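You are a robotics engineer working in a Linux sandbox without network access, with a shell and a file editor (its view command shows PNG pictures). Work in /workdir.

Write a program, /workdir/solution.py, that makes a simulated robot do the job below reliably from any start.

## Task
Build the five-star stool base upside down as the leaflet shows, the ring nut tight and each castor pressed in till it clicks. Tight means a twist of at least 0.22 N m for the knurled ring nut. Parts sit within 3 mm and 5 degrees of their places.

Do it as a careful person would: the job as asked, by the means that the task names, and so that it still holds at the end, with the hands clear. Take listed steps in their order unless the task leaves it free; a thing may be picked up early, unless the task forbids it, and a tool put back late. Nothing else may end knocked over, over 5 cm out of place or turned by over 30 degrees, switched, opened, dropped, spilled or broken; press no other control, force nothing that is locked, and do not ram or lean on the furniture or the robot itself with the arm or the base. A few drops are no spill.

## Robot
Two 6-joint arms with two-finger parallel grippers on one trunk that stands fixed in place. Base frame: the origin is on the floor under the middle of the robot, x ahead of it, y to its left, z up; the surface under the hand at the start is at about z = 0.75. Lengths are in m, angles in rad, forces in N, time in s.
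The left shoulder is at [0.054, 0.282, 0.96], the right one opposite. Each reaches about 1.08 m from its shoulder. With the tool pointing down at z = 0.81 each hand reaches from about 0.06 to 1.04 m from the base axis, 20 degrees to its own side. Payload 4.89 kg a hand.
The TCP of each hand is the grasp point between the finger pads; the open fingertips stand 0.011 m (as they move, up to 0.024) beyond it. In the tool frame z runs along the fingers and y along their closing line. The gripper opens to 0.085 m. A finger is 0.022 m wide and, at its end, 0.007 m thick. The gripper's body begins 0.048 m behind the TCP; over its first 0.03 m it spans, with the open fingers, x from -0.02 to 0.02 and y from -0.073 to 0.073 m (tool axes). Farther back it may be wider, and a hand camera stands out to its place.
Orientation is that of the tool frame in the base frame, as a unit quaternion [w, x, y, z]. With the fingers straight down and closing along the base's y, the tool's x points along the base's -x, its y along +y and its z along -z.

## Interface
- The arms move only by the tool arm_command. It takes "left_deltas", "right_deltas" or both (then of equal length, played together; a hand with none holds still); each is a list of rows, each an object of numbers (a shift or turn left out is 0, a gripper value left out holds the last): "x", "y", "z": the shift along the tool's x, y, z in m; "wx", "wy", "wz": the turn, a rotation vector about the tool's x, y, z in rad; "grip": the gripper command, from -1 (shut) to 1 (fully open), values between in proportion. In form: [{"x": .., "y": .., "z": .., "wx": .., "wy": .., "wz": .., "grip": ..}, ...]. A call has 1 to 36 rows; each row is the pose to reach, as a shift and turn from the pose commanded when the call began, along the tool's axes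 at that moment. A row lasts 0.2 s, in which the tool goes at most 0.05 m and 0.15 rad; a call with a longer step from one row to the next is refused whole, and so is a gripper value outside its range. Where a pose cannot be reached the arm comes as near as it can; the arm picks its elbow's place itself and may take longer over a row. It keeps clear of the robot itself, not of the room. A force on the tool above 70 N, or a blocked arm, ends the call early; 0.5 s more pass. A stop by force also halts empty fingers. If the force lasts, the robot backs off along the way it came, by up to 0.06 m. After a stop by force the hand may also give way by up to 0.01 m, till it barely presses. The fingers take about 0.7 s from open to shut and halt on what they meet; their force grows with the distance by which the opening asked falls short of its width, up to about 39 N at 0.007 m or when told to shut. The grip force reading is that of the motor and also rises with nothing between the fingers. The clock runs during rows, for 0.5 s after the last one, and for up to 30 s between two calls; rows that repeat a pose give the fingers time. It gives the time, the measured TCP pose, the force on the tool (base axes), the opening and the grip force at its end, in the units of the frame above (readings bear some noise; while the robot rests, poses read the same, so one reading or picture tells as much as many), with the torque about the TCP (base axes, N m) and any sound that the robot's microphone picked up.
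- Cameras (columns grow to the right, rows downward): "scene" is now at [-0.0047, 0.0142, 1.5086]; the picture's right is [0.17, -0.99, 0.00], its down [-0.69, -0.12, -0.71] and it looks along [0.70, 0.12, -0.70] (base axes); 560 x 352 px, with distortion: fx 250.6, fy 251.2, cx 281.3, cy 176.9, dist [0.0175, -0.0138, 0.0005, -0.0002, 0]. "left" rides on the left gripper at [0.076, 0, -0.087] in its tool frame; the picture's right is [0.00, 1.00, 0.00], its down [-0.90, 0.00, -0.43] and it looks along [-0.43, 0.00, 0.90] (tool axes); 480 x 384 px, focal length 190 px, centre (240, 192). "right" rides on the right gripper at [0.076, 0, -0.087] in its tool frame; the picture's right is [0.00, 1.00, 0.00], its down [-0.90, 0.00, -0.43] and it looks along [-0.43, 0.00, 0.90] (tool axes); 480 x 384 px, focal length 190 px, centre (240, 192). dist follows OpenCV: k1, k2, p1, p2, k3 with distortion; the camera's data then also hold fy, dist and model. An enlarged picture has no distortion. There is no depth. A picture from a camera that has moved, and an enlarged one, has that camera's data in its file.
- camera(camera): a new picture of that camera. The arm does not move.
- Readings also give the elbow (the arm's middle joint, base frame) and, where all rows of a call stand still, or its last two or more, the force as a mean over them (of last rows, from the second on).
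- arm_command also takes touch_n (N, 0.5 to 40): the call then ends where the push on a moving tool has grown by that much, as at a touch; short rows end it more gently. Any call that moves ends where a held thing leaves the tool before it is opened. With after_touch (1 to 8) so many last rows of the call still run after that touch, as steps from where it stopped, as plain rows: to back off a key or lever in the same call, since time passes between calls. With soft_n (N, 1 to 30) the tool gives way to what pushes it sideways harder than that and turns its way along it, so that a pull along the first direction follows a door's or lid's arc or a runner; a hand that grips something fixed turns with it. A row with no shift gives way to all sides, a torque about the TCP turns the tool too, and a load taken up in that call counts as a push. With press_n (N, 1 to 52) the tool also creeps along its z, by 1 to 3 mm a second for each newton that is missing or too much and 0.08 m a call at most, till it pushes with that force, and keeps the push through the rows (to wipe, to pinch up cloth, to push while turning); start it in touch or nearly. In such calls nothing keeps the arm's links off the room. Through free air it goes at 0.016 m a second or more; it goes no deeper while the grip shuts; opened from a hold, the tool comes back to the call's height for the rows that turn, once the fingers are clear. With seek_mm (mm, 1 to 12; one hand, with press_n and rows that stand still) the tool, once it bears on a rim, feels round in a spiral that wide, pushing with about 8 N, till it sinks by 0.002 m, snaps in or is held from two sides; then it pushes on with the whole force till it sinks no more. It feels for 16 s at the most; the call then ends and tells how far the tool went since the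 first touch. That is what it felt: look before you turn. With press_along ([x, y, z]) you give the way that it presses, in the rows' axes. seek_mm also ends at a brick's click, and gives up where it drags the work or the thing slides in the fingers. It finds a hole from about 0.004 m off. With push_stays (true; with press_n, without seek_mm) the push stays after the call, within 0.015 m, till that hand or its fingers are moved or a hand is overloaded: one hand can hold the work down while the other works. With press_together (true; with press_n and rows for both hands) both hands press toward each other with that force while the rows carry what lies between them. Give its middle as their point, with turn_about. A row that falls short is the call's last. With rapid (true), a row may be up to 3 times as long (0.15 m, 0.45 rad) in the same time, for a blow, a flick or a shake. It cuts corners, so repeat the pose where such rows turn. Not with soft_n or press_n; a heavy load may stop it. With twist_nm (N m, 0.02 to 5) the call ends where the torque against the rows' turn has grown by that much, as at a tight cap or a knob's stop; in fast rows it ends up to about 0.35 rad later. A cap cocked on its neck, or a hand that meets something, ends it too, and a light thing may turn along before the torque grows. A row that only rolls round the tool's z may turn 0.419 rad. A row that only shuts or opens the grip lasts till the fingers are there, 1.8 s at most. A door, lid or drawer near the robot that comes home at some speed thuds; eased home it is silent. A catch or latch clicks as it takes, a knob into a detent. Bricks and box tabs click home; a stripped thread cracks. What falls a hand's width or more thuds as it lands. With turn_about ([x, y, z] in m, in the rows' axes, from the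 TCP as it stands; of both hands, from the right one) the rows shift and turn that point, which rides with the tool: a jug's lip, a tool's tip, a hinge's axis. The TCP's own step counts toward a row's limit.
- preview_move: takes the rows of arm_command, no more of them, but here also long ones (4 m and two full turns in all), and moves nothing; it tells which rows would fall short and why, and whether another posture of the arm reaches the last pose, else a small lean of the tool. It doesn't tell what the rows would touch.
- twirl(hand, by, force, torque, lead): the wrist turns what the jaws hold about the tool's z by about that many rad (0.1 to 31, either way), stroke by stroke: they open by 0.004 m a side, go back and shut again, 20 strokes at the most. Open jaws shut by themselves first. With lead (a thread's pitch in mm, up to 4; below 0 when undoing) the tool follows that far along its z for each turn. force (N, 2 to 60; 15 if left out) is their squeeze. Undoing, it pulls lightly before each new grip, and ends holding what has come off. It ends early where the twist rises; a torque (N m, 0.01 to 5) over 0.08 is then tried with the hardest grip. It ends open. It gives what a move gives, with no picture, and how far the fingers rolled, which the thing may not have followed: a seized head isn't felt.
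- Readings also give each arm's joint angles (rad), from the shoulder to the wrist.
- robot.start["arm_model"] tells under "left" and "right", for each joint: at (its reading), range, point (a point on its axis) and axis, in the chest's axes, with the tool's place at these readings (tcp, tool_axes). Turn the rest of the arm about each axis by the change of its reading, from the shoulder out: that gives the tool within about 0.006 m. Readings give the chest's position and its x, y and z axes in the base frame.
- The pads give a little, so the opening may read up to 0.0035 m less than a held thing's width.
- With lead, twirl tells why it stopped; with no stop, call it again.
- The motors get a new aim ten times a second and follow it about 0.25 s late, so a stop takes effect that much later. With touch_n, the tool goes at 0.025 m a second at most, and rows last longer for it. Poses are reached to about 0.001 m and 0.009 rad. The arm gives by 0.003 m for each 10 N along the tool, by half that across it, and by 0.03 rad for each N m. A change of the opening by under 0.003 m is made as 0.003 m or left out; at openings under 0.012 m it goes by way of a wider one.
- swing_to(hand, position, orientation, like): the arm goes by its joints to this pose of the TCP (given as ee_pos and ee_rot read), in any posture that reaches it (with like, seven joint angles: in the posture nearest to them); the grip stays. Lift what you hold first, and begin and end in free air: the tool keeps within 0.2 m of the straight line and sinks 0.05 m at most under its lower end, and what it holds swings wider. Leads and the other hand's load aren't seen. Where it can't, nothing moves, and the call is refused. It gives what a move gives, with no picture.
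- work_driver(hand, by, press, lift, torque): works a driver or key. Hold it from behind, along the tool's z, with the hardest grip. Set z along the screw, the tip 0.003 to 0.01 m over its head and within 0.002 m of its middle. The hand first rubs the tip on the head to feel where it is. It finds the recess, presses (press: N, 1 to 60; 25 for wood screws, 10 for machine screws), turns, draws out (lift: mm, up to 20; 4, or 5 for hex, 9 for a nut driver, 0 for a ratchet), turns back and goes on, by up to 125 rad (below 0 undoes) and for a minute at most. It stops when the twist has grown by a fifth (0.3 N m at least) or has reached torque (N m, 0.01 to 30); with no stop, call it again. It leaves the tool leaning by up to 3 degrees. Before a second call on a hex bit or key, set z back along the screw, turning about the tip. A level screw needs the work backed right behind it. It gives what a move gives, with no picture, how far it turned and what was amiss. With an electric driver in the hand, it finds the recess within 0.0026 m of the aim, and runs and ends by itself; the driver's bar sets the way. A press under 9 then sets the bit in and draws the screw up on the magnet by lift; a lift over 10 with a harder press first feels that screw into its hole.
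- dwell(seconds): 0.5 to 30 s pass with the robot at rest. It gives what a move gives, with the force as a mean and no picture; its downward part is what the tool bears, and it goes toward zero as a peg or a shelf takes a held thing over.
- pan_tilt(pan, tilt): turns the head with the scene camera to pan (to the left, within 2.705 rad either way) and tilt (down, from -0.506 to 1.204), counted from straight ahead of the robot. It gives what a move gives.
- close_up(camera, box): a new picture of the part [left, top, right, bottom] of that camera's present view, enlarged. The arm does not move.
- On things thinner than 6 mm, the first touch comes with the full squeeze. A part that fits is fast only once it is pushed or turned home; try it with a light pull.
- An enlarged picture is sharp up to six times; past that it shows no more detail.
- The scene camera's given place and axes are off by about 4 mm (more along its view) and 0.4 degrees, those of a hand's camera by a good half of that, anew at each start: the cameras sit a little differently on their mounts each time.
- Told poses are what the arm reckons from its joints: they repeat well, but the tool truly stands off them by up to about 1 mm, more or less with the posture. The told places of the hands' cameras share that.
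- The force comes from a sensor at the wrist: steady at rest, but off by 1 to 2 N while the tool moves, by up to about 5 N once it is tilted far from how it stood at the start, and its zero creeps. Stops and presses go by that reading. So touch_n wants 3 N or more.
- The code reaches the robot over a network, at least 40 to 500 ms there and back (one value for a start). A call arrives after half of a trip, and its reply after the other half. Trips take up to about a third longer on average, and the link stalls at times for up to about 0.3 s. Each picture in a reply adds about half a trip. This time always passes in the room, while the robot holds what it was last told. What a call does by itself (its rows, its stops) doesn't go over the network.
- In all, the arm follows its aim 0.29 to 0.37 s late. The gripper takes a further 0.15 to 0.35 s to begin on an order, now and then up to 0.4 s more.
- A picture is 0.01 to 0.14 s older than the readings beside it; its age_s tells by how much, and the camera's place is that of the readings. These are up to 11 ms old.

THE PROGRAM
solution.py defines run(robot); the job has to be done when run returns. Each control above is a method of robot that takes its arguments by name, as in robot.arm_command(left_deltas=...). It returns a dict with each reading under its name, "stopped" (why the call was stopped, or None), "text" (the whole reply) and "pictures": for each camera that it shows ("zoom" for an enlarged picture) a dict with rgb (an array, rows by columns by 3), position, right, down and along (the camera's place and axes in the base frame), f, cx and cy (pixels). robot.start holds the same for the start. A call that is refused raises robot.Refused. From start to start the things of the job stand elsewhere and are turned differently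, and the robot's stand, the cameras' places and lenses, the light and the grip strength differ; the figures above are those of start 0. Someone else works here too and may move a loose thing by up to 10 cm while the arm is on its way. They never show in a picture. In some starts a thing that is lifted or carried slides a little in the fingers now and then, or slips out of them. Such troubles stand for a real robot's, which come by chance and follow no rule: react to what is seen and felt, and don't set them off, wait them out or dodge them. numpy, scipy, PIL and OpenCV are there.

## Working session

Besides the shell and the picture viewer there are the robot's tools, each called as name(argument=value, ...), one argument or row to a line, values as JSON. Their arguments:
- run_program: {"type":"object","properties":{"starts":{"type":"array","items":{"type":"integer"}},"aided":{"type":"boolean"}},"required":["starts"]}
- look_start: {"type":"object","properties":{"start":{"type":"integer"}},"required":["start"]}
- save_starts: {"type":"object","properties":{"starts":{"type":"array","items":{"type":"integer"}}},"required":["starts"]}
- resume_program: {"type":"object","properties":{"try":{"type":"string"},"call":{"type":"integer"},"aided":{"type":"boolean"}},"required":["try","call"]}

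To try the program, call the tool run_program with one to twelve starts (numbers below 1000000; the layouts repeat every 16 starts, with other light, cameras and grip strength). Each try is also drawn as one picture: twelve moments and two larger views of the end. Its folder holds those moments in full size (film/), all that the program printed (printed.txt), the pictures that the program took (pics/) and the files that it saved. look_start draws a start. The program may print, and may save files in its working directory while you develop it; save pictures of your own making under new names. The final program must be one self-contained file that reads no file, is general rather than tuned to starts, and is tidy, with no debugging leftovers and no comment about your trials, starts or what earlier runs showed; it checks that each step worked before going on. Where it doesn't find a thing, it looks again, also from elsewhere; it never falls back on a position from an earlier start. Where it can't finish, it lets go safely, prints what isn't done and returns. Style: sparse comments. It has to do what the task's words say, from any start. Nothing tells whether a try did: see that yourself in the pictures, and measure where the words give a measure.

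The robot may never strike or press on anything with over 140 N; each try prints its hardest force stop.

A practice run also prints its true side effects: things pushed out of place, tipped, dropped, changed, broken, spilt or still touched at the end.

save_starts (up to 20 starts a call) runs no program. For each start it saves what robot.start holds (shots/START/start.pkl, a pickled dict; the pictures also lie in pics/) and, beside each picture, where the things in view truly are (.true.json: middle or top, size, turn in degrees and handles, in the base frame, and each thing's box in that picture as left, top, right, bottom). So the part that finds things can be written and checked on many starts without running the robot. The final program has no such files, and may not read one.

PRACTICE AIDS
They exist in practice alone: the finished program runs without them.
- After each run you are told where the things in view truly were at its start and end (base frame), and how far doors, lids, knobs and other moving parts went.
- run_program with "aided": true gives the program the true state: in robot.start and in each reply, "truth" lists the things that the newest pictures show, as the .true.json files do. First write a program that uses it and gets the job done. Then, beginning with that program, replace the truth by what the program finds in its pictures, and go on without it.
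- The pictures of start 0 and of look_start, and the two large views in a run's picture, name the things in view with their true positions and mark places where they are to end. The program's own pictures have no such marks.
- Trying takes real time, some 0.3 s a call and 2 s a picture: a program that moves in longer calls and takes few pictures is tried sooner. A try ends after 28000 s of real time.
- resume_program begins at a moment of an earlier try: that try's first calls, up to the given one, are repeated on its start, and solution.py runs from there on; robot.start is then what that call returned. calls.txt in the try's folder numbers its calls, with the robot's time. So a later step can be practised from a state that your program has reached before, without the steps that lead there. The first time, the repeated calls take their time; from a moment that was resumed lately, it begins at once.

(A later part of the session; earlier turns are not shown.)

```bash
cd /workdir; ls -lt dev /tmp/*.py *.py 2>/dev/null | head -50; grep -n "def gauge" -A32 solution.py; grep -n "def skew" -A8 solution.py; ls runs/072_start179/pics | tail -20
```

```text
-rw-r--r-- 1 agent agent 94512 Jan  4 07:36 solution.py
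-rw-r--r-- 1 agent agent  2032 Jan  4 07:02 /tmp/meas2.py
-rw-r--r-- 1 agent agent   462 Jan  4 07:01 /tmp/last2.py
-rw-r--r-- 1 agent agent  1376 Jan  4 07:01 /tmp/meas.py
-rw-r--r-- 1 agent agent 94512 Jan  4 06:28 final_068.py
-rw-r--r-- 1 agent agent 94451 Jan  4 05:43 /tmp/sol_keep.py
-rw-r--r-- 1 agent agent   520 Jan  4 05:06 /tmp/last.py
-rw-r--r-- 1 agent agent 94451 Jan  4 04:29 final_064.py
-rw-r--r-- 1 agent agent 93016 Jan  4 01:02 final_051.py
-rw-r--r-- 1 agent agent 89584 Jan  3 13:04 final_040.py
-rw-r--r-- 1 agent agent  1019 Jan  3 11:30 build.py
-rw-r--r-- 1 agent agent   460 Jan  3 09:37 /tmp/z.py
-rw-r--r-- 1 agent agent  1333 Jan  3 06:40 held.py
-rw-r--r-- 1 agent agent   628 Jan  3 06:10 cands.py
-rw-r--r-- 1 agent agent   555 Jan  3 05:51 stats.py
-rw-r--r-- 1 agent agent  7197 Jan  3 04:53 /tmp/e1.py
-rw-r--r-- 1 agent agent   816 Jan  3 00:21 tools_truth.py

dev:
total 428
-rw-r--r-- 1 agent agent   772 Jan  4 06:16 r162.py
-rw-r--r-- 1 agent agent 97214 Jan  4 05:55 sol.py
-rw-r--r-- 1 agent agent   354 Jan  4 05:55 e1.py
-rw-r--r-- 1 agent agent   656 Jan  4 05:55 t163.py
-rw-r--r-- 1 agent agent  2746 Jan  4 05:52 mc4.py
-rw-r--r-- 1 agent agent  2049 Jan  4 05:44 mc3.py
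-rw-r--r-- 1 agent agent   781 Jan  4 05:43 t162.py
-rw-r--r-- 1 agent agent  1258 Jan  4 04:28 thub.py
-rw-r--r-- 1 agent agent 10203 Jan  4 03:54 rs.py
-rw-r--r-- 1 agent agent  1074 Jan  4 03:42 mk.py
-rw-r--r-- 1 agent agent  1831 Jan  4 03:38 mc2.py
-rw-r--r-- 1 agent agent   969 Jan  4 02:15 seq.py
-rw-r--r-- 1 agent agent   591 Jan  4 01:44 t124.py
-rw-r--r-- 1 agent agent  2373 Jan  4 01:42 mc.py
-rw-r--r-- 1 agent agent   214 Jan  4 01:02 t127.py
-rw-r--r-- 1 agent agent  6002 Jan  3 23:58 new.txt
-rw-r--r-- 1 agent agent  5874 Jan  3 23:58 old.txt
-rw-r--r-- 1 agent agent   864 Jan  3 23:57 q.py
-rw-r--r-- 1 agent agent   967 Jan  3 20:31 yaws.py
drwxr-xr-x 2 agent agent  4096 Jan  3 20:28 found
-rw-r--r-- 1 agent agent  1950 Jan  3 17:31 legs.py
-rw-r--r-- 1 agent agent  1112 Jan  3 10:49 t14.py
-rw-r--r-- 1 agent agent   945 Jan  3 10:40 flip.py
-rw-r--r-- 1 agent agent  1212 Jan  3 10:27 t13.py
-rw-r--r-- 1 agent agent  2005 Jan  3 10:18 dry3.py
-rw-r--r-- 1 agent agent   537 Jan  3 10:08 t12.py
-rw-r--r-- 1 agent agent   728 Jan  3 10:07 boss.py
-rw-r--r-- 1 agent agent   455 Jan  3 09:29 stem.py
-rw-r--r-- 1 agent agent   462 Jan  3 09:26 t11.py
-rw-r--r-- 1 agent agent   591 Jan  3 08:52 t10.py
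1837:    def gauge(self):
1838-        """Measures the hub and the legs from one viewpoint."""
1839-        hand, hub = self.left, self.bench.seated(HUB)[0]
1840-        self.check_star()
1841-        view = hand.look(around(hub.middle, HUB.radius + 6))
1842-        pose, score, _ = self.bench.match(hub, view, FLAT)
1843-        require(score > 0.45 and all(self.inspect(hand, leg, FLAT, doubt=5) for leg in self.bench.seated(LEG)),
1844-                'the legs could not be measured')
1845-        hub.pose = shift(pose[:3, 3]) @ attitude_of(fit(HUB, pose, [view], LEVEL, (3,) * 6).pose)
1846-
1847-    def swing(self, castor):
1848-        """Takes a leg by its castor, and swings it to the middle of its play."""
1849-        hand, leg, grip = self.left, castor.seat.parent.seat.parent, self.hover(castor)
1850-        require(grip is not None, 'a castor is not where it was')
1851-        self.grasp(hand, castor, castor.pose @ grip, PRESS_GRIP.width, 70)
1852-        move = about(apply(leg.pose, HINGE), Z * -skew(leg))
1853-        hand.align(move @ hand.pose)
1854-        self.bench.displace(leg, move @ leg.pose)
1855-        self.release(hand, 66)
1856-
1857-    # the order of work
1858-
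1859-    def let_go(self):
1860-        """Lays down whatever a hand holds, and draws the hands off."""
1861-        for hand in self.hands:
1862-            if hand.load and hand.gap > 5 and not hand.load.seat:
1863-                self.set_down(hand, hand.source)
1864-            elif hand.load or hand.pose[2, 3] < 950:
1865-                self.release(hand, hand.gap + 12)
1866-
1867-    def take_stock(self):
1868-        self.let_go()
1869-        if not self.left.calibrated:
1428:def skew(leg):
1429-    """How far a leg is swung out of the middle of its slot's play."""
1430-    x, y, _ = apply(inv(leg.seat.parent.pose @ leg.seat.place) @ leg.pose, BOSS) - HINGE
1431-    return np.arctan2(y, x)
1432-
1433-
1434-def seems_seated(thing, seat):
1435-    error = inv(seat.parent.pose @ seat.place) @ thing.pose
1436-    return (norm(error[:2, 3]) < 7 and error[2, 3] < 7 and tilt_of(error) < 12 * DEG
632_zoom.json
632_zoom.png
641_zoom.json
641_zoom.png
649_zoom.json
649_zoom.png
660_zoom.json
660_zoom.png
661_zoom.json
661_zoom.png
662_zoom.json
662_zoom.png
663_zoom.json
663_zoom.png
664_zoom.json
664_zoom.png
665_zoom.json
665_zoom.png
666_zoom.json
666_zoom.png
```

```bash
cd /workdir; cat /tmp/meas.py; echo ------; cat /tmp/meas2.py; echo -----; cat /tmp/last2.py
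```

```text
D={167:(88,(727,185),[],[(793,369),(567,75),(572,304),(922,180),(782,-2)],[(560,314),(553,66),(798,384),(938,180)]),
168:(86,(724,280),[],[(772,91),(575,405),(559,176)],[(545,167),(777,75),(935,265),(802,475),(563,415)]),
169:(-77,(745,246),[],[(924,170),(873,392),(555,202),(644,413),(728,52)],[(540,199),(636,427),(883,404),(726,37)]),
170:(-128,(729,222),[],[(924,216),(567,114),(576,343),(796,406),(783,34)],[(787,20),(553,105),(940,215),(563,353)]),
171:(158,(737,230),[],[(809,412),(932,219),(587,354),(573,127),(786,42)],[(575,364),(814,427),(559,118),(790,27)]),
172:(-57,(718,130),[],[(788,312),(912,120),(553,25),(768,-57)],[(555,264),(540,17),(794,327),(772,-73),(928,119)]),
173:(-128,(737,222),[],[(789,35),(585,344),(931,214)],[(947,213),(562,106),(572,354),(812,419),(793,20)]),
174:(88,(728,332),[],[(923,326),(782,145),(567,224),(575,453),(795,516)],[(786,130),(562,463),(800,531),(939,325)]),
175:(-129,(731,228),[],[(780,41),(925,217),(580,353),(566,123)],[(553,114),(807,425),(784,25),(568,362),(940,216)]),
176:(-56,(724,180),[],[(572,301),(919,173),(791,363),(777,-7)],[(797,377),(549,63),(559,311),(935,172),(781,-22)]),
177:(159,(737,226),[],[(586,350),(807,408),(787,39),(932,216)],[(573,359),(560,112),(812,423),(791,24),(947,215)]),
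178:(-56,(719,129),[],[(557,20),(565,250),(913,124),(773,-57),(784,313)],[(778,-72),(929,124),(790,328),(544,11)])}
------
import sys,glob,json,types,io,contextlib
sys.path.insert(0,'/workdir'); sys.path.insert(0,'/tmp')
from final_064 import *
from PIL import Image
with contextlib.redirect_stdout(io.StringIO()):
    from meas import D
from scipy.optimize import least_squares
def yaw(p): return np.arctan2(p[1,0],p[0,0])/DEG
for s,(h,c,L,S,C) in D.items():
    hand=types.SimpleNamespace(mount=np.eye(4),cast=np.zeros(2),load=None)
    fs=sorted(glob.glob(f'/workdir/runs/068_start{s}/pics/*zoom.png'))[-7:]
    V=[View(dict(json.load(open(f[:-3]+'json')),rgb=np.array(Image.open(f).convert('RGB'))),hand) for f in fs]
    hand.cast=V[0].cast()
    hub=shift(*c,TABLE)@turn(Z*(h-18)*DEG)
    legs=[hub@sp for sp in spins(72)]
    def screens(hub,legs): return [(PLATE,hub@shift(Z*36)),(NUT,hub@shift(Z*52))]+[(SLEEVE,l@shift(193,0,13.8)) for l in legs]+[(CASTOR,l@shift(193,0,18.2)) for l in legs]
    V[1].screens=[(NUT,hub@shift(Z*52))]
    pl=best_of(fit(PLATE,shift(d)@hub@shift(Z*36),[V[1]],FLAT) for d in disc(6,2)).pose
    off=shift(*(pl[:2,3]-c),0); hub=off@hub; legs=[off@l for l in legs]
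    V[1].screens=screens(hub,legs)+[(LEG,l) for l in legs]
    ys=[fit(HUB,fit(HUB,hub@turn(Z*d*DEG),[V[1]],FLAT).pose,[V[1]],LEVEL,(3,)*6).pose for d in (-1,0,1)]
    B=[]
    for l in legs:
        v=max(V[2:],key=lambda v:-norm(v.project(apply(l,LEG.middle))-v.size/2)/v.scale(apply(l,LEG.middle)))
        v.screens=screens(hub,legs)+[(HUB,hub)]
        B.append(apply(fit(LEG,l,[v],FLAT).pose,BOSS)[:2])
    B=np.array(B)-hub[:2,3]; T=np.array(S+C,float)-c
    ang=lambda P:np.arctan2(P[:,1],P[:,0])/DEG
    rot=np.mean((ang(T)-ang(B[cdist(T,B).argmin(1)])+180)%360-180)
    hy=np.array([(yaw(p)-(h-18)+36)%72-36 for p in ys])
    a=np.radians(h-18+np.clip(np.mean(hy)+rot,-.5,.5)+72*np.arange(5)); u=np.c_[np.cos(a),np.sin(a)]
    e=lambda P,r:[round(float(norm(np.array(c)+r*u-p,axis=1).min()),1) for p in P]
    print(s,'hub yaw - rounded %.2f (spread %.2f, cam %.2f)'%(np.mean(hy)+rot,np.ptp(hy),rot),'sleeves',e(S,194.7),'castors',e(C,210.4))
-----
import glob,sys
from PIL import Image,ImageDraw
ds=sorted(glob.glob('/workdir/runs/068_start*'))
W=Image.new('RGB',(480*4,300*3))
for k,d in enumerate(ds):
    im=Image.open(sorted(glob.glob(d+'/film/*.png'))[-1]).convert('RGB'); w,h=im.size
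    im=im.crop((int(w*.25),int(h*.22),int(w*.75),int(h*.72))).resize((480,300),Image.LANCZOS)
    ImageDraw.Draw(im).text((4,4),d[-3:],fill='yellow'); W.paste(im,(480*(k%4),300*(k//4)))
W.save('/workdir/pics/last2.png')
```

```bash
cd /workdir; cat > /tmp/meas_b.py <<'E'
D={179:(14,(730,231),[],[(926,213),(804,408),(581,352),(779,38)],[(783,22),(569,362),(552,115),(810,422),(941,212)]),
180:(15,(728,221),[],[(579,340),(799,399),(566,111),(781,30),(925,207)],[(786,15),(553,102),(940,206),(804,414)]),
181:(-58,(717,122),[],[(550,15),(785,301),(909,109),(564,245),(762,-68)],[(552,255),(791,316),(925,109),(766,-84)]),
182:(87,(721,218),[],[(795,400),(920,209),(573,340),(562,111)],[(801,414),(779,15),(936,208),(549,103),(561,350)])}
# the hub's listed middle is that of its box; the plate's middle lies on the axis
for s,c in {179:(731,226),180:(730,217),181:(714,120),182:(724,218)}.items():
    D[s]=(D[s][0],c)+D[s][2:]
E
sed 's/from meas import/from meas_b import/; s/068_start/072_start/' /tmp/meas2.py > /tmp/meas3.py; python3 /tmp/meas3.py; cmp solution.py runs/072_start182/solution.py && echo same
```

```text
179 hub yaw - rounded 0.05 (spread 0.03, cam 0.13) sleeves [0.9, 1.4, 1.2, 1.1] castors [0.9, 1.1, 0.9, 0.9, 0.5]
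180 hub yaw - rounded 0.14 (spread 0.00, cam 0.00) sleeves [1.0, 0.3, 1.1, 1.0, 0.6] castors [1.5, 0.8, 0.5, 1.0]
181 hub yaw - rounded 1.03 (spread 0.01, cam 0.52) sleeves [0.4, 0.4, 1.1, 1.2, 0.9] castors [1.2, 0.3, 2.1, 0.7]
182 hub yaw - rounded -0.08 (spread 0.02, cam -0.12) sleeves [1.0, 2.2, 0.8, 1.9] castors [1.4, 0.9, 2.3, 1.7, 0.7]
same
```

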